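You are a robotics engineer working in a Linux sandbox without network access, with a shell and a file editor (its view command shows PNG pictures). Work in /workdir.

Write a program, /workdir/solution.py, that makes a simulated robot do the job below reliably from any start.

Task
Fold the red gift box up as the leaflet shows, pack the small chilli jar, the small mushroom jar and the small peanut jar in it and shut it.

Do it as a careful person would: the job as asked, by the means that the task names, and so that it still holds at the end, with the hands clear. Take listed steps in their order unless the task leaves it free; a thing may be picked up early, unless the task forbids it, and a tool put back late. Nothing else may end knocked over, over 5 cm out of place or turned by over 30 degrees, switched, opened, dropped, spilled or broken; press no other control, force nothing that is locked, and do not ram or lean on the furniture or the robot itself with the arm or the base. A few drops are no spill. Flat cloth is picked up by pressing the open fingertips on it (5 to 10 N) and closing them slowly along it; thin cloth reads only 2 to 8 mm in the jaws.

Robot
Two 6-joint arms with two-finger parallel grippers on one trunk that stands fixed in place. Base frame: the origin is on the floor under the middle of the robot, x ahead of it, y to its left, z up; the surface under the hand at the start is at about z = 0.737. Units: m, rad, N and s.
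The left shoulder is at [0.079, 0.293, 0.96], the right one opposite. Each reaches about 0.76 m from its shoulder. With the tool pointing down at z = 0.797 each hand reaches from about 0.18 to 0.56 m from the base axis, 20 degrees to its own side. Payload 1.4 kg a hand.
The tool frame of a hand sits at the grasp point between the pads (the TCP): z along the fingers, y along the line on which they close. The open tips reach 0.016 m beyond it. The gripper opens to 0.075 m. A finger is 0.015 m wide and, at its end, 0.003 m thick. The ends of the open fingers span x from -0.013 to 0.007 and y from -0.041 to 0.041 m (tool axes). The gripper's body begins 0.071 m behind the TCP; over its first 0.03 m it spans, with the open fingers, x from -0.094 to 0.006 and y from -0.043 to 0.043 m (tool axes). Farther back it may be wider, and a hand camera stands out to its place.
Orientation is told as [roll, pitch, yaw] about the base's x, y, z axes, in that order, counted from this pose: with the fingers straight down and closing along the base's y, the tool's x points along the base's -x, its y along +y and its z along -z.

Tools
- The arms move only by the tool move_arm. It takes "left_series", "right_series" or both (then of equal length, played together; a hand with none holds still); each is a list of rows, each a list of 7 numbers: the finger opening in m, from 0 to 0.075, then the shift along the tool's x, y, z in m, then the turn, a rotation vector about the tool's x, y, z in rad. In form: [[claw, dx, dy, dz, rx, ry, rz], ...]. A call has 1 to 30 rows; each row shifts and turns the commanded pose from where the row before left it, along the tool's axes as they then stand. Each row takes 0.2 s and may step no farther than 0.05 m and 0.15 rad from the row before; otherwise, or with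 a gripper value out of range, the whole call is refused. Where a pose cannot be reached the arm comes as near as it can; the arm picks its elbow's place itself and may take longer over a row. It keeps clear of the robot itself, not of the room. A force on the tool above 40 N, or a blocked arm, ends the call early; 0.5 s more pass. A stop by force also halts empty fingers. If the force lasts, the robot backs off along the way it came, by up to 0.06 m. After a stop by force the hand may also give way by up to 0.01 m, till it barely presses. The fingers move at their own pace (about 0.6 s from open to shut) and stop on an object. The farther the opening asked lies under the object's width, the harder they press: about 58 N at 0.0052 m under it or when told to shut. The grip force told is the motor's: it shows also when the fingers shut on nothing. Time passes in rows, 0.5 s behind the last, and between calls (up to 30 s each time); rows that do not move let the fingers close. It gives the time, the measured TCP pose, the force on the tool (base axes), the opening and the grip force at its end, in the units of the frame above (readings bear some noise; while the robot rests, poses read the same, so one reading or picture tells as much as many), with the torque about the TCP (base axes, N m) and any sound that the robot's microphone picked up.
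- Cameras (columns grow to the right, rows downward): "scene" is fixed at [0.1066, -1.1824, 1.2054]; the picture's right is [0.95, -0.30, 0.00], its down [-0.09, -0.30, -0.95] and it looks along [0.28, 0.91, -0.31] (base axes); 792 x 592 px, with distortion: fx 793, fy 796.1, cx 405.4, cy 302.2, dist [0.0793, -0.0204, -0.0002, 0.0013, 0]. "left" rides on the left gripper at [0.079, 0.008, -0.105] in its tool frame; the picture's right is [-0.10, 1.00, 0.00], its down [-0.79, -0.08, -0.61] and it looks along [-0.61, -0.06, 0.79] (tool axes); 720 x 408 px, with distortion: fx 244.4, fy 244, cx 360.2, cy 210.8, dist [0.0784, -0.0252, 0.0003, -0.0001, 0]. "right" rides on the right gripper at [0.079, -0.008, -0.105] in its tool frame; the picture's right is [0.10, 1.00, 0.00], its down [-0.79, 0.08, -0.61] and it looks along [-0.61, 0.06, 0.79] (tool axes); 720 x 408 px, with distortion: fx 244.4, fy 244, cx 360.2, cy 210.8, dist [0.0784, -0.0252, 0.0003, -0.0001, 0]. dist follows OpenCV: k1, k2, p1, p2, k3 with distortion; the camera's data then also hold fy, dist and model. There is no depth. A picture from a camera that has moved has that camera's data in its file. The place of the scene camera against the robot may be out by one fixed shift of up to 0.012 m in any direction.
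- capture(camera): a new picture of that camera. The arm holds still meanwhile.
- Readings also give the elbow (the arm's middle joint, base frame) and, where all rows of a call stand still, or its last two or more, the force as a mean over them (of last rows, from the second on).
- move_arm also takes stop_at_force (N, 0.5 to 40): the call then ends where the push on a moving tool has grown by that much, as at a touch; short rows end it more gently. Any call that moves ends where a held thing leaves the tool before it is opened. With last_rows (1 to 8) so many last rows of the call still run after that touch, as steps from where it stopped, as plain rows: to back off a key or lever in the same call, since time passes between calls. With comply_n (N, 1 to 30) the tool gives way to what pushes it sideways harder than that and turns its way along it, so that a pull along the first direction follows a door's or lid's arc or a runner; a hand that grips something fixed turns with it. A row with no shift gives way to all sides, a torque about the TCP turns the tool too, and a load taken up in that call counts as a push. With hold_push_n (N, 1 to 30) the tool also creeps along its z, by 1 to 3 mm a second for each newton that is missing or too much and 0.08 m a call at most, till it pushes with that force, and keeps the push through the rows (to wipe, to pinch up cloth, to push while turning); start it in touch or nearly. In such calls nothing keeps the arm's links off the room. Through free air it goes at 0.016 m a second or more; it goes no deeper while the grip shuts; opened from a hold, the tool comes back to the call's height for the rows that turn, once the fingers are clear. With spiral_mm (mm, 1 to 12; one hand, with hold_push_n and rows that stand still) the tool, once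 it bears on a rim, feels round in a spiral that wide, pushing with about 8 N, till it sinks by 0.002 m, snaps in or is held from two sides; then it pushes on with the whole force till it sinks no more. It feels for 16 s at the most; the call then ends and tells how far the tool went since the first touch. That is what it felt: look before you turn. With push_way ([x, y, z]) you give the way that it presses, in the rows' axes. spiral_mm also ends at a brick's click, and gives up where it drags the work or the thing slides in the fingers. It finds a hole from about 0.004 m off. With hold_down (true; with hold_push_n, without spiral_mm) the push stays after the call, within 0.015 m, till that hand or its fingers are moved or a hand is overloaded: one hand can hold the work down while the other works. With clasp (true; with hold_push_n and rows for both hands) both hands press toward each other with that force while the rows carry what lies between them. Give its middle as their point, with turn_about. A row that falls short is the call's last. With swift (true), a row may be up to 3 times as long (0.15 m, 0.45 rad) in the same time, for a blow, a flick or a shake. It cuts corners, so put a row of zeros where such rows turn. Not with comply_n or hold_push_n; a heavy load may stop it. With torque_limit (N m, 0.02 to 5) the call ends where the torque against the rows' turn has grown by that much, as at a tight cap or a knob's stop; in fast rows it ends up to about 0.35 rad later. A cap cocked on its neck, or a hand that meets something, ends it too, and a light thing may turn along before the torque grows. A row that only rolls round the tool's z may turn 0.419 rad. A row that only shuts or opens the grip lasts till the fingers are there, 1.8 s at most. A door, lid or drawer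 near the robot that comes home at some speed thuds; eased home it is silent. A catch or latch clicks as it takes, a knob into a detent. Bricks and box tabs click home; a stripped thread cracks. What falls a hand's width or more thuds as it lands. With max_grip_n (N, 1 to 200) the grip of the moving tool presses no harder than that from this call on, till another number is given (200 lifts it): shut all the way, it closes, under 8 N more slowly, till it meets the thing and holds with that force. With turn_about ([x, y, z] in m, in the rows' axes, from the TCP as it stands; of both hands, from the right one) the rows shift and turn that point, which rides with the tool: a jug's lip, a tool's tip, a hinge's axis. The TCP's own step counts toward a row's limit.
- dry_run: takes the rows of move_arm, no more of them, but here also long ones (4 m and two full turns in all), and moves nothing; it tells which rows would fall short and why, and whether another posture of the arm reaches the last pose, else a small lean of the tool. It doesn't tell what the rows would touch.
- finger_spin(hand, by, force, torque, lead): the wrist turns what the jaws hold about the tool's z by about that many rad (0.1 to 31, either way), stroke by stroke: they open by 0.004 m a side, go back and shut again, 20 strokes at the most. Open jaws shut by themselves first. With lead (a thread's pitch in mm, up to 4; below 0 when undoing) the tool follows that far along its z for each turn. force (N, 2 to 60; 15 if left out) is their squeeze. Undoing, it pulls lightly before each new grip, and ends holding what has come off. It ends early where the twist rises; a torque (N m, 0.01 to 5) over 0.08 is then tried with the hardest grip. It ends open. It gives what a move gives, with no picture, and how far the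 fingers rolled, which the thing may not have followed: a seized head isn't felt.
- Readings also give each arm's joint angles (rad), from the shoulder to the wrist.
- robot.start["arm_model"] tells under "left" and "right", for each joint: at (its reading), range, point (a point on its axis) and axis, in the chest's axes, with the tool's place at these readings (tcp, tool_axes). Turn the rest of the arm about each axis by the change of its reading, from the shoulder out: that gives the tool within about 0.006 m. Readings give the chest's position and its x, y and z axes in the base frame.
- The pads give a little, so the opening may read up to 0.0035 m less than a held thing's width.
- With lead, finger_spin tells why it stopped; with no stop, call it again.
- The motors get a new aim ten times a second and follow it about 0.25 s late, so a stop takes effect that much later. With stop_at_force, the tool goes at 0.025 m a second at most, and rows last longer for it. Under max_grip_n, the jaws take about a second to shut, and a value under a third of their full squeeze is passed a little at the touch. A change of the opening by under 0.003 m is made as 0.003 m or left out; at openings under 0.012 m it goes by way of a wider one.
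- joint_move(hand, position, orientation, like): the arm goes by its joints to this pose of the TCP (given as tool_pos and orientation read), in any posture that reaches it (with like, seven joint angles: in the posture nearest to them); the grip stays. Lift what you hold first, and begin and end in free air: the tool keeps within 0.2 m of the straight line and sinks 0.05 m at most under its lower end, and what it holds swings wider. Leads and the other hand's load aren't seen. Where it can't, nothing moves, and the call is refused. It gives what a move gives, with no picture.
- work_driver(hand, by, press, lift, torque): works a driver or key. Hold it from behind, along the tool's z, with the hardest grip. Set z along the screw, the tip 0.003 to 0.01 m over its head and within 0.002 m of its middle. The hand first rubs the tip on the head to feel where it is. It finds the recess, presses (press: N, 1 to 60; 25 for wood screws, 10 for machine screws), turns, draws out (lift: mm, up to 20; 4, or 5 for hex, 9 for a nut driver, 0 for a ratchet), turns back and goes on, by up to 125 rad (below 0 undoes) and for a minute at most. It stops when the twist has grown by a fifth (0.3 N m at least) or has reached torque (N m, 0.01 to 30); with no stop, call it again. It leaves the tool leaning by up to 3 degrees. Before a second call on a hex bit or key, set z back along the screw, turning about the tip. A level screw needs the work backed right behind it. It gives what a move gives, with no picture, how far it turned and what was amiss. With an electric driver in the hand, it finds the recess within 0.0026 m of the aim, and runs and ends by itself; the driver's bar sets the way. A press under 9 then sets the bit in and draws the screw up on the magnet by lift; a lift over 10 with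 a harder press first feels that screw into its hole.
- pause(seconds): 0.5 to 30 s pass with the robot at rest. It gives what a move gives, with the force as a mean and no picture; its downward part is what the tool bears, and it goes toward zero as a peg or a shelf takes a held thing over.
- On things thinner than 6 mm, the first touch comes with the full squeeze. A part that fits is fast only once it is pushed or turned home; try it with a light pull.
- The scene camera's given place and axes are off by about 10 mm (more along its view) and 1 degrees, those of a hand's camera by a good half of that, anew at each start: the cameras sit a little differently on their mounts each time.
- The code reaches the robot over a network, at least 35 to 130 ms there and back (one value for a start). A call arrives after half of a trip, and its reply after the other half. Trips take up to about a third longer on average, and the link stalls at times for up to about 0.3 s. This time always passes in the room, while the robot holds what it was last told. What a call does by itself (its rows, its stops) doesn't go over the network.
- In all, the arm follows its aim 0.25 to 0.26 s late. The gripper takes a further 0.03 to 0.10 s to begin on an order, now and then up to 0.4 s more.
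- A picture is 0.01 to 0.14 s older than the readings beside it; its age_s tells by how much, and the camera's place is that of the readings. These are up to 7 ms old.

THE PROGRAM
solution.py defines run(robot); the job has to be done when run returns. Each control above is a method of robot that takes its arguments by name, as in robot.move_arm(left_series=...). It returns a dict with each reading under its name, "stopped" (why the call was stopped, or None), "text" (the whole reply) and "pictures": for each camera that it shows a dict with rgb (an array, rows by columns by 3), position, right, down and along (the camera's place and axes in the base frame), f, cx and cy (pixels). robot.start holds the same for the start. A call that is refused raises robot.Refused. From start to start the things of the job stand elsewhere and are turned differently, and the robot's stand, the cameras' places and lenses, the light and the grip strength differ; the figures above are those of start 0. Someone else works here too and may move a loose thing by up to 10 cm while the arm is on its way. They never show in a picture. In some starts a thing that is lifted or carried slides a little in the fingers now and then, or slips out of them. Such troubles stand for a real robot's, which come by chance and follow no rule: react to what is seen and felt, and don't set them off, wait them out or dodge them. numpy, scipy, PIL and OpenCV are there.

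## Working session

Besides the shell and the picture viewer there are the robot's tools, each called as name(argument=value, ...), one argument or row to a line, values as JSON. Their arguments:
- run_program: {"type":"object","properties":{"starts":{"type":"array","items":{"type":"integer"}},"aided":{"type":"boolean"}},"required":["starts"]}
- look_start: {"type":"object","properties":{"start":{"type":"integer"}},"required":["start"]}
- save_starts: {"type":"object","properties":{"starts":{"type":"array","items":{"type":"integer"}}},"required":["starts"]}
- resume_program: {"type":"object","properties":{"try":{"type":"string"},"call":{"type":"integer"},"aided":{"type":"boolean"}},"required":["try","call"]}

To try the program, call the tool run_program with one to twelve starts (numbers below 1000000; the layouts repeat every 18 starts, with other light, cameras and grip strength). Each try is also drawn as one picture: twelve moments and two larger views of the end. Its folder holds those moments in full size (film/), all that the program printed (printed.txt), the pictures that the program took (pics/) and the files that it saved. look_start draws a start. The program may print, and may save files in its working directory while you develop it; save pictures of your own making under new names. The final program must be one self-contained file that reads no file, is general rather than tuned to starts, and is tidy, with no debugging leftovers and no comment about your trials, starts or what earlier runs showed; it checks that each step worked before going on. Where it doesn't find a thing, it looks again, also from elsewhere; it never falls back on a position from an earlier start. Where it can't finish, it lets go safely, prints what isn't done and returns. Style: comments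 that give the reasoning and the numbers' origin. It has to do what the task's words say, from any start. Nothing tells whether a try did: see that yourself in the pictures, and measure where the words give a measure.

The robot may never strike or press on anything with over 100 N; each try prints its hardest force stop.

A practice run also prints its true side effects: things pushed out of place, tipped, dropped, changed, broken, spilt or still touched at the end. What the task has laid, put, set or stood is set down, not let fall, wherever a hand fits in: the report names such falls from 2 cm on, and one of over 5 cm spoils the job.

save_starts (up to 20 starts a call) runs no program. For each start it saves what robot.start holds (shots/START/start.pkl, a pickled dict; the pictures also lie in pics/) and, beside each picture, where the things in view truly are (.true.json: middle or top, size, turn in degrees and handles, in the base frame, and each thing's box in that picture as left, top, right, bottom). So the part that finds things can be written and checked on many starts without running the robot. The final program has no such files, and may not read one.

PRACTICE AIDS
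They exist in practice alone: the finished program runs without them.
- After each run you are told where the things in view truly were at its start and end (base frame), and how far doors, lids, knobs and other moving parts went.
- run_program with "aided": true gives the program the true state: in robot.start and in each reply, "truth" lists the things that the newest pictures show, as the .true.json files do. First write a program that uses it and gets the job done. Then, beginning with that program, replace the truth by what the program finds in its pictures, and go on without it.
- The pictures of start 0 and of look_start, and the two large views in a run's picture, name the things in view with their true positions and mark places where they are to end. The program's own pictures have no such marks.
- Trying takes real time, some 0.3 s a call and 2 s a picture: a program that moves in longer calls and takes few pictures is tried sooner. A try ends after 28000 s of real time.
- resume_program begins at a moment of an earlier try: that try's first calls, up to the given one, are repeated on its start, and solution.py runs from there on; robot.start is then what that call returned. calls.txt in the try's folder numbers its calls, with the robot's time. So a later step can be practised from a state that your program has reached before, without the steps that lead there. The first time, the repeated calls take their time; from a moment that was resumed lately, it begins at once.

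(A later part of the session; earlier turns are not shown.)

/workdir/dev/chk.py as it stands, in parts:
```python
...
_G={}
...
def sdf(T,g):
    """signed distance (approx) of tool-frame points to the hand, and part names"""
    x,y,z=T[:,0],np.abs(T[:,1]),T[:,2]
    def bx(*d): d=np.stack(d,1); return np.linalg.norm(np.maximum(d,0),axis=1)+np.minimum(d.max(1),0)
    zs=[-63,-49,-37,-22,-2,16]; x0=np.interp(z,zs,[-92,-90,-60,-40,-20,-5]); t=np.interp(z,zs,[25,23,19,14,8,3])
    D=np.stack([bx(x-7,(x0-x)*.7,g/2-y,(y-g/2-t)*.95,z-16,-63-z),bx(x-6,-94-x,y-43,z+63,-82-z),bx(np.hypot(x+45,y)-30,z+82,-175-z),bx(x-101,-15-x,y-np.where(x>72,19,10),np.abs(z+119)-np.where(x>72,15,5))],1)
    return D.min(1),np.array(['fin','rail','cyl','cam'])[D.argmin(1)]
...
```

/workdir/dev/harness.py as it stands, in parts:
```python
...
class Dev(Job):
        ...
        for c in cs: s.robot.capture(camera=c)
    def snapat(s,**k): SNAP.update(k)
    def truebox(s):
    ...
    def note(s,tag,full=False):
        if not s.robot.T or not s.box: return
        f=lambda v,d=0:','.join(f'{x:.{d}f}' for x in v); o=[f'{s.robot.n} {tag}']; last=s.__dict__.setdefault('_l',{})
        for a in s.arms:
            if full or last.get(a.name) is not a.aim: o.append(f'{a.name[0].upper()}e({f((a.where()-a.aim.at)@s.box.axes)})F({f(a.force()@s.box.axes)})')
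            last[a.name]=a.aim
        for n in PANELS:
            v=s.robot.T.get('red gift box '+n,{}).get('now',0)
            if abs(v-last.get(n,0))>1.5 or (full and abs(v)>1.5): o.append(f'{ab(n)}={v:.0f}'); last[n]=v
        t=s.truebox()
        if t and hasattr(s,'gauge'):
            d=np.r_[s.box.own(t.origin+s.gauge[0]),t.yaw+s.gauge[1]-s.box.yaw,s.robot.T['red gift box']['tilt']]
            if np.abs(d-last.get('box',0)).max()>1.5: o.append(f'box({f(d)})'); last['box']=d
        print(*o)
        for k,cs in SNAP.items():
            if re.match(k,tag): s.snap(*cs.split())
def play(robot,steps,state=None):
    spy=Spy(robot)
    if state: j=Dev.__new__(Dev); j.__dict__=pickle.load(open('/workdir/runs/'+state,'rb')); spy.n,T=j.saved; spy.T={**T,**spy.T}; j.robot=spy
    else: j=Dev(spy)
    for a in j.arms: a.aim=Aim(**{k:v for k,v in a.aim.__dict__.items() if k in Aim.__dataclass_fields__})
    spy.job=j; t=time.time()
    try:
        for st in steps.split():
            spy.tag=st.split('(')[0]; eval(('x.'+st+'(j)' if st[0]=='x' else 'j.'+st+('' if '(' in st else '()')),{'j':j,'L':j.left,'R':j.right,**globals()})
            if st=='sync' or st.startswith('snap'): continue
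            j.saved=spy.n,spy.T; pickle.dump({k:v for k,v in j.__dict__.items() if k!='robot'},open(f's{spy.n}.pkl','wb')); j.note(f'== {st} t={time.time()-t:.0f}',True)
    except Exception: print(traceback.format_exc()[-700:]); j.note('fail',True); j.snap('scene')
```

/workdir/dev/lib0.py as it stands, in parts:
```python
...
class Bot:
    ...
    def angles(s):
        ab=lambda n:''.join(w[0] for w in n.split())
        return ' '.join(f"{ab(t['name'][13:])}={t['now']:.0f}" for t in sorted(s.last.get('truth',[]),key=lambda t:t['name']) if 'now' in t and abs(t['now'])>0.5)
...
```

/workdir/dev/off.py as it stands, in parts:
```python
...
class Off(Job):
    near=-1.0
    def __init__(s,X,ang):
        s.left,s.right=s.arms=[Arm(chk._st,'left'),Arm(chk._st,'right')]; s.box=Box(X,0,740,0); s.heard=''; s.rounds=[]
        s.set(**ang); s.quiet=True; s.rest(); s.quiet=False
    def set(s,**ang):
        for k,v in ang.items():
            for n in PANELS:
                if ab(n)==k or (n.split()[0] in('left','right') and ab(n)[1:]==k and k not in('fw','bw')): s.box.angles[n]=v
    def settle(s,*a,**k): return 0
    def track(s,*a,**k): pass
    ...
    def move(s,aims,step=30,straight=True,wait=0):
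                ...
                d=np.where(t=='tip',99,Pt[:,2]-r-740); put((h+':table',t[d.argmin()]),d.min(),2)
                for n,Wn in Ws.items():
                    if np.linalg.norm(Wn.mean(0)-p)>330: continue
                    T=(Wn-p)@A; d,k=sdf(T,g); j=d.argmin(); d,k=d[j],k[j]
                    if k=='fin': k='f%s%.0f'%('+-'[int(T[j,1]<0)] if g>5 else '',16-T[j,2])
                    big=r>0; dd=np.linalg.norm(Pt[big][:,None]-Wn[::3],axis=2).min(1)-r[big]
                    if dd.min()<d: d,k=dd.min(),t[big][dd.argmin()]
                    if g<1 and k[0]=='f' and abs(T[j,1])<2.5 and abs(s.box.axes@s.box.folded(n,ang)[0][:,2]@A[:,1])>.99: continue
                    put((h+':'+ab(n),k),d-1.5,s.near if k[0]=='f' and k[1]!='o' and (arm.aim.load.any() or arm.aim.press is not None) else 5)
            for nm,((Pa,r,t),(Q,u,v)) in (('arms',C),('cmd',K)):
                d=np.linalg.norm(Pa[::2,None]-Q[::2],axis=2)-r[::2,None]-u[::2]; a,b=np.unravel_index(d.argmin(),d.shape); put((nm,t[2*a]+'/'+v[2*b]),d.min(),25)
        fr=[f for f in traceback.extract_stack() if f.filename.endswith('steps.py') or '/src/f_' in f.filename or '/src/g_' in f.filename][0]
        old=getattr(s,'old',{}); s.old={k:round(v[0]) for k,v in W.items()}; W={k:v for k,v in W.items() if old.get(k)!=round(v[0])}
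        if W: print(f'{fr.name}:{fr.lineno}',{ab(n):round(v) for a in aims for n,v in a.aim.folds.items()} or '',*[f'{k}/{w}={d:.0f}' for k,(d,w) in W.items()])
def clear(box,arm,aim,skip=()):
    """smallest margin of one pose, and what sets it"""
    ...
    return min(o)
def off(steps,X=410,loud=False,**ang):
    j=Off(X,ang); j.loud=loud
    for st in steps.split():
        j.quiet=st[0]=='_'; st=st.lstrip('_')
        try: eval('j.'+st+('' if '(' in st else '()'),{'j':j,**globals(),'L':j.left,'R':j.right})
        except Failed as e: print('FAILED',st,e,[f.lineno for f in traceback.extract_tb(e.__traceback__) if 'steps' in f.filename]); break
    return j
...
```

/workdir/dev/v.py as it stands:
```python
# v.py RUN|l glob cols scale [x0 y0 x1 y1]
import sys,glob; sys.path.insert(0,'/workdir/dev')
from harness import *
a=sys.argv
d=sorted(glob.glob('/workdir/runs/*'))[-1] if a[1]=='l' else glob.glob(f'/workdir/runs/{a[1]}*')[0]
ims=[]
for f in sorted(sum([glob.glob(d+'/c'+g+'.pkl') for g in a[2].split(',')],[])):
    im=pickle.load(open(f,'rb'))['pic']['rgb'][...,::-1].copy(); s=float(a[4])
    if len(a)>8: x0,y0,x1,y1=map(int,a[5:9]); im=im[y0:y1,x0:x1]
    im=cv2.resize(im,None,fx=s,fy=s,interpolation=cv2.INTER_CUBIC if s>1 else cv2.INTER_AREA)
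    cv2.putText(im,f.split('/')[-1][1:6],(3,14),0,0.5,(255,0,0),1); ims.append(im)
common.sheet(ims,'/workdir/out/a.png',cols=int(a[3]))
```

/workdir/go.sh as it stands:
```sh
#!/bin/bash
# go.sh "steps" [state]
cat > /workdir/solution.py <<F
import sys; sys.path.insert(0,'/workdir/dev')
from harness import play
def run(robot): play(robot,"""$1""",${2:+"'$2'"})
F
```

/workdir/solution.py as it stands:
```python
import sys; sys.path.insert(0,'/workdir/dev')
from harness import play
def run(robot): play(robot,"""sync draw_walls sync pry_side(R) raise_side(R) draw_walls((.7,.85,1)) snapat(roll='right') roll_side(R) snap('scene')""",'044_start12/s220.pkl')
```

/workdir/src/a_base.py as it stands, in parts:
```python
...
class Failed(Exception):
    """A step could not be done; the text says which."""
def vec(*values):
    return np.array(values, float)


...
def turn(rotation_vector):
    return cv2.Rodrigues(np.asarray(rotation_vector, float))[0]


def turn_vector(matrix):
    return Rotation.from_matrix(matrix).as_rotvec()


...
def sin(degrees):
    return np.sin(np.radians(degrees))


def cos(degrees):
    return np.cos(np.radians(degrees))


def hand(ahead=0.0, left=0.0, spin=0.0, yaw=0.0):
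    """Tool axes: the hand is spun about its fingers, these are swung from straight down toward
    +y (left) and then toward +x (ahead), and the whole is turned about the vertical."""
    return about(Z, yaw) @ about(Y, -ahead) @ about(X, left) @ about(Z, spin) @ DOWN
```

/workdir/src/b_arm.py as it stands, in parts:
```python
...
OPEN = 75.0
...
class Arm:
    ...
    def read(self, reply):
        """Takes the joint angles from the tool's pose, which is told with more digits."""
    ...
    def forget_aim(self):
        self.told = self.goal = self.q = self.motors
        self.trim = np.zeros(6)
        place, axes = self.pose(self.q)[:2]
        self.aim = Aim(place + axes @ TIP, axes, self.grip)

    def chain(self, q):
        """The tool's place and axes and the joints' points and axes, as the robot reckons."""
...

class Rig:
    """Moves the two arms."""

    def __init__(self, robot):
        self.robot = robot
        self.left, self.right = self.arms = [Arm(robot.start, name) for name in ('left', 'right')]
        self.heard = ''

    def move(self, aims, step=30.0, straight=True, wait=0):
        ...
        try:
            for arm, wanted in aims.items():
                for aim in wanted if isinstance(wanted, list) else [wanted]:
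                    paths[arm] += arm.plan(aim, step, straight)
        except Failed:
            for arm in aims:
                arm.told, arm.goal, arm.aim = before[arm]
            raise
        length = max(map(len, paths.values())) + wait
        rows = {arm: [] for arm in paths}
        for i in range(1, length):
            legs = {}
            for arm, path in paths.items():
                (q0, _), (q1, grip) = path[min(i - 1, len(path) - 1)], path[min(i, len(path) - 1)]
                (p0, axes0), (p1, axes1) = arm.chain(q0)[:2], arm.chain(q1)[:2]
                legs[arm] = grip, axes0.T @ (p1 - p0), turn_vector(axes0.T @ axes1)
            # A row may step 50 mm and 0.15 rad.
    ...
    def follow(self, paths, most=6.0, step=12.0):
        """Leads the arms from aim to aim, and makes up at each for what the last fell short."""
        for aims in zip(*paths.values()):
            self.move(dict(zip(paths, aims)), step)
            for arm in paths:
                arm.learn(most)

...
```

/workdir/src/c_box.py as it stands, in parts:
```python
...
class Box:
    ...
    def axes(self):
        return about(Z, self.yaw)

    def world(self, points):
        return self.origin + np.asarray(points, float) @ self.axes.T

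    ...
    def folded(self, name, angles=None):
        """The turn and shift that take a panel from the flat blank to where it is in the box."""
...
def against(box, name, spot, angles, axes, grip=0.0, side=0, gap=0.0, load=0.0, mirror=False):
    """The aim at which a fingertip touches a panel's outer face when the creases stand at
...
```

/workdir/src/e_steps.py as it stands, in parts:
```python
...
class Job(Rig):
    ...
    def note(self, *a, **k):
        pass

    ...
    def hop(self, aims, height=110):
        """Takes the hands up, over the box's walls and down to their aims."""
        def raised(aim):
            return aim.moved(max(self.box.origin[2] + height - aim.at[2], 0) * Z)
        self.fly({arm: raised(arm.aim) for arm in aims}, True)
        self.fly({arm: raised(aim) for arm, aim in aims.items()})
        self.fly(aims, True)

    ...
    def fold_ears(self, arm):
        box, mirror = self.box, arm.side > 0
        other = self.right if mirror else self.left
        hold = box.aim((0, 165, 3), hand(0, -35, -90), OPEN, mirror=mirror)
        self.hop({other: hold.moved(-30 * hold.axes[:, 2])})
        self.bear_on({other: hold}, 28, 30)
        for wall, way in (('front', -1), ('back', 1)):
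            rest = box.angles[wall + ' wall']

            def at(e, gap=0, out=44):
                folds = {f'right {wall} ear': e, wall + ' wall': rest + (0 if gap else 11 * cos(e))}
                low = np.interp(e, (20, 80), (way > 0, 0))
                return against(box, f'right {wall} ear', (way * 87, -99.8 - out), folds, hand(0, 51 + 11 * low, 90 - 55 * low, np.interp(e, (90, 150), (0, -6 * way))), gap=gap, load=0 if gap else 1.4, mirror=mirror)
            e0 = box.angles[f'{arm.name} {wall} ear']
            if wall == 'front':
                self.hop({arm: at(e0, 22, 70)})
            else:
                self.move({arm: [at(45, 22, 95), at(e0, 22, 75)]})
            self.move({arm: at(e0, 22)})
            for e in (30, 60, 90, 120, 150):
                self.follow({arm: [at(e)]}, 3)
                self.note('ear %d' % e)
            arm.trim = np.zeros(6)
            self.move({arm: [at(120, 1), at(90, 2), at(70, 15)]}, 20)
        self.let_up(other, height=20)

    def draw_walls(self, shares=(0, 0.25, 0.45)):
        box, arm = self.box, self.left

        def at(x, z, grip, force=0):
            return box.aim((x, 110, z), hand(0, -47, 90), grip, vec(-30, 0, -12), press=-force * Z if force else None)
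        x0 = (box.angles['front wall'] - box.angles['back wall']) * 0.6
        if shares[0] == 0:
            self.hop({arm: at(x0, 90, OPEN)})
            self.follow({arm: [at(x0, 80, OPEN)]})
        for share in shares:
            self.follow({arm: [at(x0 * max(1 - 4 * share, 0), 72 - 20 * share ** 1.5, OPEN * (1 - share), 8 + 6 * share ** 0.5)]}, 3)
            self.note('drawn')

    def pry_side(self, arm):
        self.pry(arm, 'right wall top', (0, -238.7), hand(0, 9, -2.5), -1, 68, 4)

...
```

resume_program(
  try="044_start12",
  call=220,
  aided=true,
)

```text
start 12: the program ran to its end; ended at 355 s after 34 calls; force stops 0; side effects: giftbox right side is still touched; giftbox right inner is still touched; picture: runs/046_start12/film.png
truly, at the start (base frame, m): red gift box middle [0.41, 0.004, 0.737], turned -94.0 degrees; small chilli jar middle [0.498, 0.3, 0.755], turned -107.0 degrees; red gift box inside top [0.413, 0.003, 0.738], turned -94.0 degrees; small mushroom jar middle [0.661, 0.23, 0.755], turned -100.0 degrees; small peanut jar middle [0.446, -0.357, 0.755], turned 10.0 degrees; red gift box right front ear middle [0.309, -0.118, 0.737], turned to -0.0 degrees (shut 90.0, open 0.0); red gift box left front ear middle [0.325, 0.137, 0.737], turned to -0.0 degrees (shut 90.0, open 0.0); red gift box front wall middle [0.316, 0.01, 0.737], turned to 0.0 degrees (shut 90.0, open 0.0); red gift box right outer wall middle [0.401, -0.132, 0.737], turned to 0.0 degrees (shut 90.0, open 0.0); red gift box left outer wall middle [0.418, 0.139, 0.737], turned to 0.0 degrees (shut 90.0, open 0.0); red gift box left wall top middle [0.421, 0.175, 0.737], turned to 0.0 degrees (shut 90.0, open 0.0); red gift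 box right wall top middle [0.399, -0.168, 0.737], turned to 0.0 degrees (shut 90.0, open 0.0); red gift box left inner wall middle [0.423, 0.21, 0.737], turned to 0.0 degrees (shut 90.0, open 0.0); red gift box right inner wall middle [0.396, -0.203, 0.737], turned to 0.0 degrees (shut 90.0, open 0.0); red gift box right back ear middle [0.494, -0.129, 0.737], turned to 0.0 degrees (shut 90.0, open 0.0); red gift box left back ear middle [0.51, 0.125, 0.737], turned to 0.0 degrees (shut 90.0, open 0.0)
truly, at the end (base frame, m): red gift box middle [0.364, 0.011, 0.737], turned -86.0 degrees; small chilli jar middle [0.501, 0.304, 0.755], turned -106.0 degrees; red gift box inside top [0.368, 0.012, 0.738], turned -86.0 degrees; small mushroom jar middle [0.661, 0.23, 0.755], turned -100.0 degrees; small peanut jar middle [0.446, -0.357, 0.755], turned 10.0 degrees; red gift box right wall top middle [0.372, -0.091, 0.805], turned to 33.7 degrees (shut 90.0, open 0.0); red gift box right inner wall middle [0.37, -0.059, 0.797], turned to 76.1 degrees (shut 90.0, open 0.0); red gift box right front ear middle [0.332, -0.092, 0.772], turned to 89.4 degrees (shut 90.0, open 0.0); red gift box left front ear middle [0.316, 0.114, 0.772], turned to 78.0 degrees (shut 90.0, open 0.0); red gift box left back ear middle [0.403, 0.121, 0.775], turned to 76.3 degrees (shut 90.0, open 0.0); red gift box right outer wall middle [0.372, -0.092, 0.77], turned to 89.2 degrees (shut 90.0, open 0.0); red gift box left outer wall middle [0.354, 0.147, 0.737], turned to 0.1 degrees (shut 90.0, open 0.0); red gift box right back ear middle [0.418, -0.084, 0.776], turned to 91.8 degrees (shut 90.0, open 0.0); red gift box left wall top middle [0.352, 0.183, 0.737], turned to -0.2 degrees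 (shut 90.0, open 0.0); red gift box back wall middle [0.437, 0.017, 0.768], turned to 70.3 degrees (shut 90.0, open 0.0); red gift box front wall middle [0.298, 0.006, 0.769], turned to 80.1 degrees (shut 90.0, open 0.0)
truly, parts that move: red gift box right front ear turns from 90 (shut) to 0 (open) degrees: -0 at the start, -0 to 92.8 on the way, 89.4 at the end; red gift box left front ear turns from 90 (shut) to 0 (open) degrees: -0 at the start, -0 to 82.8 on the way, 78 at the end; red gift box front wall turns from 90 (shut) to 0 (open) degrees: 0 at the start, 0 to 89.1 on the way, 80.1 at the end; red gift box right outer wall turns from 90 (shut) to 0 (open) degrees: 0 at the start, 0 to 90.7 on the way, 89.2 at the end; red gift box left outer wall turns from 90 (shut) to 0 (open) degrees: 0 at the start, 0 to 1.8 on the way, 0.1 at the end; red gift box left wall top turns from 90 (shut) to 0 (open) degrees: 0 at the start, -0.2 to 0 on the way, -0.2 at the end; red gift box right wall top turns from 90 (shut) to 0 (open) degrees: 0 at the start, 0 to 51.1 on the way, 33.7 at the end; red gift box left inner wall turns from 90 (shut) to 0 (open) degrees: 0 at the start, 0 to 0.2 on the way, 0.1 at the end
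225 drawn Le(1,2,1)F(0,-2,-8) Re(1,2,-2)F(-0,-0,1) box(0,0,0,0,2)
226 drawn Le(4,1,-0)F(-0,-2,-11) bw=65 box(2,-1,0,0,0)
227 drawn Le(4,2,-0)F(-1,-3,-12) fw=72 bw=72
227 == draw_walls t=9 Le(4,2,-0)F(-1,-3,-12) Re(1,2,-2)F(-0,-0,1) fw=72 bw=72 lfe=78 lbe=76 rfe=77 rbe=75 rlw=20
234 down Re(-0,-1,-0)F(-0,-0,-2) box(0,0,0,0,0)
235 push Re(-0,-2,-0)F(-0,5,-2)
236 pry 7 Re(0,-0,-2)F(-0,4,2) row=2
237 pry 18 Re(0,-1,-1)F(-0,5,1) row=5 rwt=5 riw=5
238 pry 68 Re(1,-11,-2)F(-0,5,-2) lfe=82 lbe=80 low=2 row=10 rwt=32 riw=14 box(2,1,0,1,2)
239 == pry_side(R) t=38 Le(4,1,-0)F(-1,-2,-12) Re(-0,3,-2)F(0,-1,1) fw=72 bw=71 lfe=80 lbe=78 rfe=77 rbe=75 row=-0 rwt=12 riw=2 rlw=20 box(2,1,0,1,0)
241 raise Re(6,-3,2)F(0,3,-1) l=-1 rwt=16 riw=5
242 raise Re(3,2,1)F(-1,1,-1) row=13 rwt=26 riw=10
243 raise Re(-3,-1,-5)F(-1,0,1) row=35 rwt=24
244 raise Re(-5,-0,-3)F(-0,0,1) rfe=80 rbe=80 row=66 rwt=23 riw=8
245 raise Re(-4,-5,-1)F(1,3,-3) rfe=93 rbe=93 row=91 rwt=20
245 == raise_side(R) t=54 Le(4,1,0)F(-1,-2,-12) Re(-4,-5,-1)F(1,3,-3) fw=72 bw=72 lfe=80 lbe=78 rfe=93 rbe=93 row=91 rwt=20 riw=7 rlw=20
246 drawn Le(0,3,0)F(-1,-4,-13) fw=79 rfe=91 rbe=91 box(0,2,0,1,0)
247 drawn Le(-1,0,1)F(-0,-4,-14) fw=83 bw=83 lfe=83 lbe=81
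248 drawn Le(-9,11,-24)F(-1,-2,-8) fw=89 bw=70 lfe=79 lbe=78 low=0 rwt=18 box(-8,6,0,4,0)
248 == draw_walls((.7,.85,1)) t=59 Le(-9,11,-24)F(-1,-2,-8) Re(-4,-5,-1)F(1,3,-3) fw=89 bw=70 lfe=79 lbe=78 rfe=90 rbe=90 row=90 rwt=18 riw=5 rlw=21
249 roll Re(-5,-3,-0)F(2,4,-6) rbe=98 rwt=51 riw=14
251 roll Re(-3,-2,5)F(3,4,-10) rwt=45 riw=53
^^^^^^^^^^^^^^^^^^^^^^^^^^^^^^^^^^^^^^^^^^^^^^^^^^^^^^^^^^^^^^^^^^^^^^^
  File "<string>", line 1, in <module>
  File "/workdir/src/e_steps.py", line 263, in roll_side
    self.follow({arm: [aim]}, 4)
    ~~~~~~~~~~~^^^^^^^^^^^^^^^^^
  File "/workdir/src/b_arm.py", line 253, in follow
    self.move(dict(zip(paths, aims)), step)
    ~~~~~~~~~^^^^^^^^^^^^^^^^^^^^^^^^^^^^^^
  File "/workdir/src/b_arm.py", line 221, in move
    self.play(rows)
    ~~~~~~~~~^^^^^^
  File "/workdir/src/b_arm.py", line 237, in play
    raise Failed('a move ended early: ' + why)
a_base.Failed: a move ended early: stopped in row 2 (right hand): the held thing left the tool; the commanded pose is now the measured one

253 fail Le(-6,10,-21)F(-2,-3,-9) Re(0,0,0)F(0,0,0) fw=81 bw=70 lfe=78 lbe=77 rfe=89 rbe=92 row=89 rwt=33 riw=76 rlw=21 box(-6,10,0,3,0)
```

```bash
cd /workdir
python3 - <<'E'
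s=open('/workdir/src/e_steps.py').read()
s=s.replace("wall + ' wall': rest + (0 if gap else 11 * cos(e))}","wall + ' wall': rest + (0 if gap > 5 else 8)}")
i=s.index("    def draw_walls(self"); k=s.index("    def pry_side")
s=s[:i]+'''    def draw_walls(self, angles=(0, 74)):
        box, arm = self.box, self.left

        def reach(t):
            return 61.5 + 53 * cos(t) - 47 * sin(t)

        def at(t, force=0, up=0):
            front, back = (max(t, box.angles[name]) for name in ('front wall', 'back wall'))
            grip = min(reach(front) + reach(back) - 3, OPEN)
            low = min(front, back)
            x = (reach(low) - grip / 2 - 1.5) * np.sign(front - back)
            return box.aim((x, 110, 1.5 + 53 * sin(low) + 47 * cos(low) + up), hand(0, -47, 90), grip, vec(-30, 0, -12), press=-force * Z if force else None)
        if angles[0] == 0:
            self.hop({arm: at(0, up=20)})
            self.follow({arm: [at(0, up=8)]})
        for t in angles:
            self.follow({arm: [at(t, np.interp(t, (60, 75, 90), (8, 12, 14)))]}, 3)
            self.note('drawn')

'''+s[k:]
open('/workdir/src/e_steps.py','w').write(s)

s=open('/workdir/src/b_arm.py').read()
i=s.index("        length = max(map(len"); k=s.index("    def settle")
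s=s[:i]+'''        while not self.play(rows_along(paths, wait)):
            # Card that slides out between the fingers ends a call; the move goes on from there.
            paths = {arm: [(arm.motors, arm.grip)] + [(q, arm.aim.grip) for q in np.linspace(
                arm.motors, arm.told, 3)[1:]] for arm in aims}

    def play(self, rows):
        """Returns False if the call ended because something left the fingers."""
        for first in range(0, len(next(iter(rows.values()))), 30):
            series = {arm.name + '_series': own[first:first + 30] for arm, own in rows.items()}
            reply = self.robot.move_arm(**series)
            for arm in self.arms:
                arm.read(reply)
            for arm in rows:
                arm.grip = series[arm.name + '_series'][-1][0] * 1e3
            lines = reply['text'].split('\\n')
            self.heard += ' '.join(line for line in lines if 'sound' in line or 'heard' in line)
            why = reply['stopped'] or ' '.join(line for line in lines if 'out of reach' in line)
            if 'left the tool' in why:
                return False
            if why:
                for arm in rows:
                    arm.forget_aim()
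                raise Failed('a move ended early: ' + why)
        return True

'''+s[k:]
s=s.replace('''class Rig:''','''def rows_along(paths, wait):
    """The rows of move_arm that lead each arm along its list of (joint aims, opening)."""
    rows = {arm: [] for arm in paths}
    for i in range(1, max(map(len, paths.values())) + wait):
        legs = {}
        for arm, path in paths.items():
            (q0, _), (q1, grip) = path[min(i - 1, len(path) - 1)], path[min(i, len(path) - 1)]
            (p0, axes0), (p1, axes1) = arm.chain(q0)[:2], arm.chain(q1)[:2]
            legs[arm] = grip, axes0.T @ (p1 - p0), turn_vector(axes0.T @ axes1)
        # A row may step 50 mm and 0.15 rad.
        parts = int(max(max(np.linalg.norm(shift) / 49, np.linalg.norm(swing) / 0.148)
                        for _, shift, swing in legs.values())) + 1
        for arm, (grip, shift, swing) in legs.items():
            for k in range(parts):
                own = turn(swing * k / parts).T @ shift / parts
                rows[arm].append(np.r_[grip / 1e3, own / 1e3, swing / parts].tolist())
    return rows


class Rig:''')
open('/workdir/src/b_arm.py','w').write(s)
E
./go.sh "sync fold_ears(R) sync fold_ears(L) rest sync draw_walls sync pry_side(R) raise_side(R) draw_walls((82,89,94)) sync snapat(roll='right') roll_side(R) snap('scene')" 043_start12/s169.pkl;  python3 dev/off.py "draw_walls" bw=63 fw=69 X=360 rlw=20 fe=77 be=76
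```

```text
draw_walls:244  L:lbe/f-28=-1
draw_walls:244  L:lfe/f+30=-4 L:lbe/f-33=-6
```

resume_program(
  try="043_start12",
  call=169,
  aided=true,
)

```text
start 12: the program ran to its end; ended at 361 s after 93 calls; force stops 0; side effects: giftbox right side is still touched; giftbox right inner is still touched; giftbox left front ear is still touched; giftbox right dust is still touched; picture: runs/047_start12/film.png
truly, at the start (base frame, m): red gift box middle [0.41, 0.004, 0.737], turned -94.0 degrees; small chilli jar middle [0.498, 0.3, 0.755], turned -107.0 degrees; red gift box inside top [0.413, 0.003, 0.738], turned -94.0 degrees; small mushroom jar middle [0.661, 0.23, 0.755], turned -100.0 degrees; small peanut jar middle [0.446, -0.357, 0.755], turned 10.0 degrees; red gift box right front ear middle [0.309, -0.118, 0.737], turned to -0.0 degrees (shut 90.0, open 0.0); red gift box left front ear middle [0.325, 0.137, 0.737], turned to -0.0 degrees (shut 90.0, open 0.0); red gift box front wall middle [0.316, 0.01, 0.737], turned to 0.0 degrees (shut 90.0, open 0.0); red gift box right outer wall middle [0.401, -0.132, 0.737], turned to 0.0 degrees (shut 90.0, open 0.0); red gift box left outer wall middle [0.418, 0.139, 0.737], turned to 0.0 degrees (shut 90.0, open 0.0); red gift box left wall top middle [0.421, 0.175, 0.737], turned to 0.0 degrees (shut 90.0, open 0.0); red gift box right wall top middle [0.399, -0.168, 0.737], turned to 0.0 degrees (shut 90.0, open 0.0); red gift box left inner wall middle [0.423, 0.21, 0.737], turned to 0.0 degrees (shut 90.0, open 0.0); red gift box right inner wall middle [0.396, -0.203, 0.737], turned to 0.0 degrees (shut 90.0, open 0.0); red gift box right back ear middle [0.494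, -0.129, 0.737], turned to 0.0 degrees (shut 90.0, open 0.0); red gift box left back ear middle [0.51, 0.125, 0.737], turned to 0.0 degrees (shut 90.0, open 0.0)
truly, at the end (base frame, m): red gift box middle [0.384, 0.001, 0.737], turned -88.0 degrees; red gift box inside top [0.388, 0.001, 0.738], turned -88.0 degrees; small mushroom jar middle [0.661, 0.23, 0.755], turned -100.0 degrees; small peanut jar middle [0.446, -0.357, 0.755], turned 10.0 degrees; red gift box right wall top middle [0.387, -0.099, 0.803], turned to 66.1 degrees (shut 90.0, open 0.0); red gift box right front ear middle [0.35, -0.1, 0.771], turned to 89.7 degrees (shut 90.0, open 0.0); red gift box right inner wall middle [0.387, -0.096, 0.773], turned to 113.8 degrees (shut 90.0, open 0.0); red gift box right outer wall middle [0.387, -0.102, 0.77], turned to 90.1 degrees (shut 90.0, open 0.0); red gift box left front ear middle [0.342, 0.107, 0.771], turned to 74.8 degrees (shut 90.0, open 0.0); red gift box left back ear middle [0.42, 0.111, 0.771], turned to 71.0 degrees (shut 90.0, open 0.0); red gift box right back ear middle [0.425, -0.097, 0.771], turned to 89.8 degrees (shut 90.0, open 0.0); red gift box left outer wall middle [0.379, 0.137, 0.737], turned to 0.2 degrees (shut 90.0, open 0.0); red gift box right lid wing middle [0.443, -0.096, 0.865], turned to 72.7 degrees (shut 90.0, open 0.0); red gift box front wall middle [0.319, -0.001, 0.769], turned to 84.7 degrees (shut 90.0, open 0.0); red gift box left lid wing middle [0.459, 0.12, 0.861], turned to 0.0 degrees (shut 90.0, open 0.0); red gift box back wall middle [0.449, 0.003, 0.769], turned to 82.6 degrees (shut 90.0, open 0.0)
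truly, parts that move: red gift box right front ear turns from 90 (shut) to 0 (open) degrees: -0 at the start, -0 to 145.5 on the way, 89.7 at the end; red gift box left front ear turns from 90 (shut) to 0 (open) degrees: -0 at the start, -1.1 to 145.3 on the way, 74.8 at the end; red gift box front wall turns from 90 (shut) to 0 (open) degrees: 0 at the start, 0 to 91.9 on the way, 84.7 at the end; red gift box right outer wall turns from 90 (shut) to 0 (open) degrees: 0 at the start, 0 to 90.4 on the way, 90.1 at the end; red gift box left outer wall turns from 90 (shut) to 0 (open) degrees: 0 at the start, -0.1 to 2 on the way, 0.2 at the end; red gift box left wall top turns from 90 (shut) to 0 (open) degrees: 0 at the start, -0.1 to 0.7 on the way, -0.1 at the end; red gift box right wall top turns from 90 (shut) to 0 (open) degrees: 0 at the start, 0 to 71.8 on the way, 66.1 at the end; red gift box left inner wall turns from 90 (shut) to 0 (open) degrees: 0 at the start, 0 to 0.2 on the way, 0.2 at the end
0,0)
205 ear 30 Le(-2,-2,2)F(1,0,1) Re(-0,3,1)F(-0,-1,-28) fw=92 lfe=16 row=2 box(-0,-0,1,0,2)
206 ear 60 Le(-3,2,-2)F(1,-2,-1) lfe=47
207 ear 90 Le(3,0,2)F(1,-2,-1) fw=78 lfe=89 row=-0 box(-0,-0,0,0,0)
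208 ear 120 Le(-2,1,-1)F(-0,-3,-2) fw=72 lfe=117
209 ear 150 Le(-1,0,-0)F(-1,-2,-2) fw=69 lfe=145
213 ear 30 Le(-0,-0,-0)F(-1,-1,-0) lfe=73 lbe=30
214 ear 60 Le(-1,0,-0)F(-0,-2,-1) bw=71 lbe=59
215 ear 90 Le(1,0,0)F(-0,-2,-1) lbe=89
216 ear 120 Le(3,0,1)F(1,-2,-1) bw=63 lbe=116
217 ear 150 Le(3,2,2)F(1,-2,-2) bw=58 lbe=141
219 == fold_ears(L) t=95 Le(-1,0,-1)F(-0,0,1) Re(0,0,-4)F(-1,-1,2) fw=69 bw=58 lfe=73 lbe=71 rfe=74 rbe=76 rlw=59
220 == rest t=97 Le(-2,1,-2)F(0,-0,2) Re(1,1,-2)F(-0,-0,2) fw=69 bw=58 lfe=73 lbe=71 rfe=74 rbe=76 rlw=59
225 drawn Le(1,4,-1)F(1,-3,-9) box(-0,-0,0,-0,2)
226 drawn Le(7,1,2)F(-0,-4,-13) bw=68 box(3,-4,0,0,0)
226 == draw_walls t=105 Le(7,1,2)F(-0,-4,-13) Re(1,1,-2)F(-0,-0,1) fw=70 bw=68 lfe=74 lbe=72 rfe=74 rbe=76 rlw=59
233 down Re(0,-1,0)F(-0,-0,-4) box(0,0,0,0,0)
234 push Re(0,-3,-0)F(-0,5,-3)
235 pry 7 Re(0,-0,-1)F(-0,4,0) row=3
236 pry 18 Re(0,-1,-0)F(-0,5,2) row=5 rwt=5 riw=5
237 pry 68 Re(1,1,-3)F(-0,3,-0) row=11 rwt=45 riw=14
238 == pry_side(R) t=133 Le(7,0,2)F(-0,-4,-13) Re(2,2,-1)F(-0,-0,-1) fw=70 bw=68 lfe=75 lbe=72 rfe=74 rbe=76 row=-0 rwt=19 riw=1 rlw=59
240 raise Re(4,-1,2)F(0,2,-1) rwt=22
241 raise Re(2,2,-1)F(-1,1,0) row=12 rwt=33 riw=6
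242 raise Re(0,-2,-1)F(-1,1,0) row=32 rwt=36
243 raise Re(-2,-1,-2)F(-0,1,-0) rfe=77 row=62
244 raise Re(-3,-3,-1)F(0,2,-2) rfe=91 rbe=91 row=89 rwt=31
244 == raise_side(R) t=146 Le(7,0,2)F(-0,-4,-13) Re(-3,-3,-1)F(0,2,-2) fw=70 bw=68 lfe=74 lbe=70 rfe=91 rbe=91 row=89 rwt=31 riw=5 rlw=59
245 drawn Le(4,4,4)F(0,-7,-16) bw=77 rbe=89
246 drawn Le(3,3,5)F(0,-6,-16) bw=82 rlw=52
247 drawn Le(3,3,7)F(1,-6,-17) bw=85 lbe=72 rwt=28 rlw=42
247 == draw_walls((82,89,94)) t=151 Le(3,3,7)F(1,-6,-17) Re(-3,-3,-1)F(0,2,-2) fw=70 bw=85 lfe=76 lbe=72 rfe=90 rbe=90 row=90 rwt=28 riw=4 rlw=42
248 roll Re(-2,-3,-1)F(1,4,-6) rwt=57 riw=12 rlw=45
250 roll Re(2,-3,5)F(1,4,-8) rwt=63 riw=31
252 roll Re(14,-8,7)F(1,4,-10) row=88 rwt=65 riw=60 rlw=56 box(6,-1,0,3,0)
254 roll Re(18,-6,12)F(0,5,-9) fw=83 lfe=74 row=90 rwt=72 riw=76 rlw=58
257 roll Re(22,2,15)F(-0,4,-10) rwt=69 riw=110 rlw=71 box(15,2,0,1,0)
259 roll Re(21,5,15)F(-0,3,-10) bw=82 rwt=66 riw=114 rlw=73
261 == roll_side(R) t=178 Le(7,-2,14)F(1,-6,-19) Re(21,5,15)F(-0,2,-10) fw=85 bw=83 lfe=75 lbe=71 rfe=90 rbe=90 row=90 rwt=66 riw=114 rlw=73
```

```bash
cd /workdir && head -12 runs/047_start12/printed.txt; python3 dev/v.py l '25[15]*,260*' 2 1.3 160 60 560 330; grep -il click runs/047_start12/* 2>/dev/null
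```

```text
180 ear 30 Le(-2,1,0)F(-0,-0,-29) Re(7,1,2)F(0,1,-0) fw=80 lfe=-1 rfe=38 box(0,0,0,0,1)
181 ear 60 Re(-2,0,-1)F(1,2,-1) rfe=57
182 ear 90 Re(-3,0,-1)F(-0,1,0) fw=78 low=-0 rfe=91
183 ear 120 Re(-3,-0,-0)F(-0,1,0) fw=72 rfe=119
184 ear 150 Re(-1,-1,-2)F(-1,0,-0) fw=69 rfe=146
188 ear 30 Re(2,2,0)F(-2,0,-0) bw=68 rfe=74 rbe=26
189 ear 60 Re(7,-4,3)F(-1,4,-3) bw=76 low=2 rbe=43 rlw=16 box(0,0,1,0,3)
190 ear 90 Re(-0,-1,-0)F(0,4,-4) lbe=-1 rbe=86 rlw=75
191 ear 120 Re(2,-0,0)F(0,3,-3) bw=73 rbe=121 rlw=98
192 ear 150 Re(3,-3,1)F(1,3,-3) bw=68 rbe=151 rlw=118
194 == fold_ears(R) t=46 Le(-2,0,-1)F(0,0,1) Re(1,0,-0)F(-1,-0,0) fw=69 bw=66 low=0 rfe=74 rbe=76 rlw=59 box(0,-0,0,0,0)
205 ear 30 Le(-2,-2,2)F(1,0,1) Re(-0,3,1)F(-0,-1,-28) fw=92 lfe=16 row=2 box(-0,-0,1,0,2)
```

View /workdir/out/a.png

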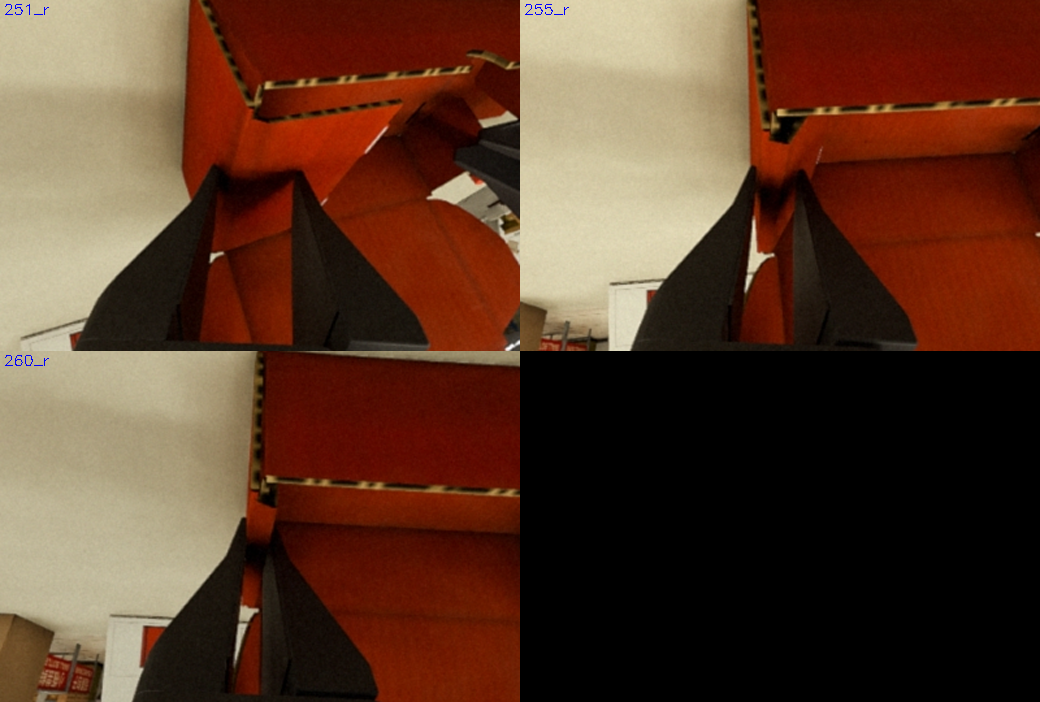

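```bash
cd /workdir && python3 - <<'E'
s=open('/workdir/src/e_steps.py').read()
s=s.replace("low = np.interp(e, (20, 80), (way > 0, 0))","low = np.interp(e, (60, 110), (way > 0, 0))")
s=s.replace("np.interp(e, (90, 150), (0, -6 * way)))","np.interp(e, (15, 75), (0, -25 * (way > 0))))")
open('/workdir/src/e_steps.py','w').write(s)
s=open('/workdir/dev/off.py').read()
s=s.replace("s.near if k[0]=='f' and k[1]!='o' and (arm.aim.load.any() or arm.aim.press is not None) else 5)","s.near if k[0]=='f' and k[1]!='o' and (arm.aim.load.any() and n in arm.aim.folds or arm.aim.press is not None) else s.far)").replace("near=-1.0","near=-1.0; far=5")
s=s.replace("loud=False,**ang):\n","loud=False,far=5,**ang):\n    Off.far=far\n")
open('/workdir/dev/off.py','w').write(s)
E
python3 dev/off.py "fold_ears(R)" bw=66 fw=69 X=360 rlw=20 far=25| grep rbe
```

```text
fold_ears:219 {'rbe': 0, 'bw': 66} R:rfe/f-9=18 R:rwt/f-14=20 R:riw/f-9=19 R:row/f-18=22 R:rbe/f-18=25
fold_ears:222 {'rbe': 30, 'bw': 74} R:row/f-8=16 R:rwt/f12=23 R:riw/f18=25
fold_ears:222 {'rbe': 60, 'bw': 74} R:row/f-9=23
fold_ears:222 {'rbe': 90, 'bw': 74} R:rlw/f64=7 R:riw/cam=21 R:rfe/f26=24
fold_ears:222 {'rbe': 120, 'bw': 74} R:rfe/f58=15 R:riw/cam=23 R:rlw/rail=4
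fold_ears:222 {'rbe': 150, 'bw': 74} R:rfe/rail=13 R:rlw/rail=12 R:l/rail=22
fold_ears:225 {'rbe': 70, 'bw': 66} R:rbe/f-1=1 R:rlw/rail=1 R:riw/cam=21
fold_ears:226  L:lfe/f--6=20 L:lbe/f+-6=20 L:liw/f-5=2 R:rbe/f-14=18
```

```bash
cd /workdir && cat > dev/t.py <<'E'
from off import *
import itertools
b=Box(360,0,740,0); b.angles.update({'back wall':74,'front wall':69,'right front ear':75,'right lid wing':20})
for e in (0,30,60,90,120,150):
  o=[]
  for lean,spin,yaw in itertools.product((50,58,66),(0,30,55,80),(0,-15,-30,-45)):
    a=against(b,'right back ear',(87,-144),{'right back ear':e},hand(0,lean,spin,yaw))
    Q,sh=b.folded('right back ear',a.folds); d=sdf((b.world(chk._G['right back ear']@Q.T+sh)-a.at+a.axes@a.point)@a.axes,0)[0].min()-1.5
    if d>-2: o.append((*clear(b,R,a,('rbe',)),lean,spin,yaw))
  print(e,*['%.0f%s(%d,%d,%d)'%v for v in sorted(o)[::-1][:7]])
E
python3 dev/t.py
```

```text
0
30 24row(50,0,0) 24row(50,0,-15) 24row(58,0,0) 24row(58,0,-15) 22row(58,30,0) 22row(58,30,-15) 22row(66,30,0)
60 29row(50,0,-30) 29row(50,0,-45) 29row(58,0,-15) 29row(58,0,-30) 29row(58,0,-45) 28row(50,30,-45) 27row(58,30,-30)
90 28rfe(66,0,-15) 24rfe(58,0,-30) 24rfe(66,30,-30) 23rlw(50,0,-30) 23rfe(66,0,-30) 20rlw(50,30,-45) 19rfe(50,0,-45)
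120 15rfe(66,0,-30) 14rfe(50,80,-30) 13rfe(50,80,-45) 11rfe(58,30,-45) 11rlw(58,0,-30) 9rfe(58,55,-45) 9rlw(66,0,-15)
150 14rlw(50,80,-45) 9rwt(58,80,-45) 8rlw(50,80,-30) 8riw(58,80,-30) 6rlw(66,0,-30) 4rlw(66,30,-45) 3rfe(58,0,-45)
```

```bash
cd /workdir && python3 - <<'E'
s=open('/workdir/src/e_steps.py').read()
i=s.index("                low = np.interp(e"); k=s.index("            e0 = box.angles")
s=s[:i]+'''                pose = [np.interp(e, (0, 90, 125), values) for values in ((60, 60, 51), (22, 22, 78), (0, -33, -42))] if way > 0 else (51, 90, 0)
                return against(box, f'right {wall} ear', (way * 87, -99.8 - out), folds, hand(0, *pose), gap=gap, load=0 if gap else 1.4, mirror=mirror)
'''+s[k:]
open('/workdir/src/e_steps.py','w').write(s)
E
python3 dev/off.py "fold_ears(R)" bw=66 fw=69 X=360 rlw=20 far=14| grep rbe; ./go.sh "sync fold_ears(R) sync fold_ears(L) rest sync draw_walls sync pry_side(R) raise_side(R) draw_walls((82,89,94)) sync roll_side(R) snap('scene')" 043_start12/s169.pkl
python3 - <<'E'
s=open('/workdir/dev/harness.py').read()
s=s.replace("        print(*o)\n","        print(*o,file=open('log.txt','a'))\n        if full or re.match(LOUD[0],tag): print(*o)\n").replace("SNAP={}","SNAP={}; LOUD=['$^']").replace("    def snapat","    def loud(s,r): LOUD[0]=r\n    def snapat").replace("st.startswith('snap')","st.startswith(('snap','loud'))")
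s=s.replace("if full or last.get(a.name) is not a.aim","if last.get(a.name) is not a.aim and not tag.startswith('==') or tag=='fail'")
open('/workdir/dev/harness.py','w').write(s)
E
sed -i "s/\"\"\"sync/\"\"\"loud('drawn|roll') sync/" solution.py
```

```text
fold_ears:222 {'rbe': 120, 'bw': 74} R:rlw/f65=3 R:rfe/f64=12
fold_ears:222 {'rbe': 150, 'bw': 74} R:rlw/rail=9
fold_ears:225 {'rbe': 70, 'bw': 66} R:rbe/f-1=0 R:rlw/f65=5 R:rfe/f63=12
```

resume_program(
  try="043_start12",
  call=169,
  aided=true,
)

```text
start 12: the program ran to its end; ended at 364 s after 84 calls; force stops 0; side effects: giftbox right side is still touched; giftbox right inner is still touched; giftbox left front ear is still touched; picture: runs/048_start12/film.png
truly, at the start (base frame, m): red gift box middle [0.41, 0.004, 0.737], turned -94.0 degrees; small chilli jar middle [0.498, 0.3, 0.755], turned -107.0 degrees; red gift box inside top [0.413, 0.003, 0.738], turned -94.0 degrees; small mushroom jar middle [0.661, 0.23, 0.755], turned -100.0 degrees; small peanut jar middle [0.446, -0.357, 0.755], turned 10.0 degrees; red gift box right front ear middle [0.309, -0.118, 0.737], turned to -0.0 degrees (shut 90.0, open 0.0); red gift box left front ear middle [0.325, 0.137, 0.737], turned to -0.0 degrees (shut 90.0, open 0.0); red gift box front wall middle [0.316, 0.01, 0.737], turned to 0.0 degrees (shut 90.0, open 0.0); red gift box right outer wall middle [0.401, -0.132, 0.737], turned to 0.0 degrees (shut 90.0, open 0.0); red gift box left outer wall middle [0.418, 0.139, 0.737], turned to 0.0 degrees (shut 90.0, open 0.0); red gift box left wall top middle [0.421, 0.175, 0.737], turned to 0.0 degrees (shut 90.0, open 0.0); red gift box right wall top middle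 [0.399, -0.168, 0.737], turned to 0.0 degrees (shut 90.0, open 0.0); red gift box left inner wall middle [0.423, 0.21, 0.737], turned to 0.0 degrees (shut 90.0, open 0.0); red gift box right inner wall middle [0.396, -0.203, 0.737], turned to 0.0 degrees (shut 90.0, open 0.0); red gift box right back ear middle [0.494, -0.129, 0.737], turned to 0.0 degrees (shut 90.0, open 0.0); red gift box left back ear middle [0.51, 0.125, 0.737], turned to 0.0 degrees (shut 90.0, open 0.0)
truly, at the end (base frame, m): red gift box middle [0.371, 0.012, 0.737], turned -89.0 degrees; small chilli jar middle [0.52, 0.279, 0.755], turned -101.0 degrees; red gift box inside top [0.375, 0.012, 0.738], turned -89.0 degrees; small mushroom jar middle [0.661, 0.23, 0.755], turned -100.0 degrees; small peanut jar middle [0.446, -0.357, 0.755], turned 10.0 degrees; red gift box right wall top middle [0.374, -0.089, 0.801], turned to 98.1 degrees (shut 90.0, open 0.0); red gift box right front ear middle [0.338, -0.089, 0.77], turned to 89.4 degrees (shut 90.0, open 0.0); red gift box right outer wall middle [0.374, -0.092, 0.77], turned to 89.1 degrees (shut 90.0, open 0.0); red gift box right inner wall middle [0.374, -0.075, 0.771], turned to 63.4 degrees (shut 90.0, open 0.0); red gift box left back ear middle [0.406, 0.12, 0.77], turned to 73.4 degrees (shut 90.0, open 0.0); red gift box left front ear middle [0.332, 0.119, 0.77], turned to 72.8 degrees (shut 90.0, open 0.0); red gift box right back ear middle [0.41, -0.088, 0.77], turned to 89.4 degrees (shut 90.0, open 0.0); red gift box left outer wall middle [0.368, 0.148, 0.737], turned to 0.0 degrees (shut 90.0, open 0.0); red gift box left lid wing middle [0.439, 0.129, 0.862], turned to 0.0 degrees (shut 90.0, open 0.0); red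 gift box back wall middle [0.435, 0.013, 0.769], turned to 86.1 degrees (shut 90.0, open 0.0); red gift box front wall middle [0.308, 0.01, 0.769], turned to 86.0 degrees (shut 90.0, open 0.0)
truly, parts that move: red gift box right front ear turns from 90 (shut) to 0 (open) degrees: -0 at the start, -0 to 145.7 on the way, 89.4 at the end; red gift box left front ear turns from 90 (shut) to 0 (open) degrees: -0 at the start, -1.1 to 144.7 on the way, 72.8 at the end; red gift box front wall turns from 90 (shut) to 0 (open) degrees: 0 at the start, 0 to 91.9 on the way, 86 at the end; red gift box right outer wall turns from 90 (shut) to 0 (open) degrees: 0 at the start, -0.1 to 91.8 on the way, 89.1 at the end; red gift box left outer wall turns from 90 (shut) to 0 (open) degrees: 0 at the start, 0 to 1.6 on the way, 0 at the end; red gift box left wall top turns from 90 (shut) to 0 (open) degrees: 0 at the start, -0.1 to 0.3 on the way, -0.1 at the end; red gift box right wall top turns from 90 (shut) to 0 (open) degrees: 0 at the start, 0 to 98.4 on the way, 98.1 at the end; red gift box left inner wall turns from 90 (shut) to 0 (open) degrees: 0 at the start, 0 to 0.2 on the way, 0.2 at the end
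194 == fold_ears(R) t=43 fw=70 bw=57 rfe=74 rbe=71 rlw=13
219 == fold_ears(L) t=96 fw=70 bw=56 lfe=73 lbe=73 rfe=74 rbe=71 rlw=13
220 == rest t=99 fw=70 bw=56 lfe=73 lbe=73 rfe=74 rbe=71 rlw=13
225 drawn Le(3,4,-1)F(1,-3,-9) bw=54 box(-0,-0,0,0,3)
226 drawn Le(4,1,2)F(0,-4,-13) bw=69 box(1,-2,0,0,0)
226 == draw_walls t=106 fw=70 bw=69 lfe=73 lbe=74 rfe=74 rbe=71 rlw=13
235 == pry_side(R) t=130 fw=70 bw=70 lfe=73 lbe=75 rfe=74 rbe=71 row=-0 rwt=13 riw=2 rlw=13 box(1,-0,0,0,0)
241 == raise_side(R) t=146 fw=70 bw=70 l=-2 lfe=73 lbe=74 rfe=96 rbe=96 row=92 rwt=24 riw=7 rlw=13
242 drawn Le(2,1,3)F(0,-5,-15) bw=78
243 drawn Le(2,3,4)F(0,-5,-16) bw=84 rfe=91 rbe=91 rwt=26
244 drawn Le(2,3,6)F(0,-5,-16) bw=87
244 == draw_walls((82,89,94)) t=150 fw=70 bw=87 l=-2 lfe=73 lbe=74 rfe=90 rbe=90 row=90 rwt=26 riw=7 rlw=13
245 roll Re(-4,-3,-2)F(1,3,-5) rwt=59 riw=13
246 roll Re(-3,-4,-4)F(1,2,-6) fw=85 rwt=95 riw=11
247 roll Re(-1,-7,3)F(3,4,-10) rwt=98 riw=27
249 roll Re(6,4,3)F(-0,1,-1) low=0 riw=61 box(3,10,0,0,0)
250 roll Re(6,14,8)F(1,-0,-3) riw=63 box(3,12,0,0,0)
251 roll Re(7,16,8)F(1,-2,-4)
252 == roll_side(R) t=168 fw=86 bw=86 l=-2 lfe=73 lbe=73 rfe=89 rbe=89 row=89 rwt=98 riw=63 rlw=13
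```

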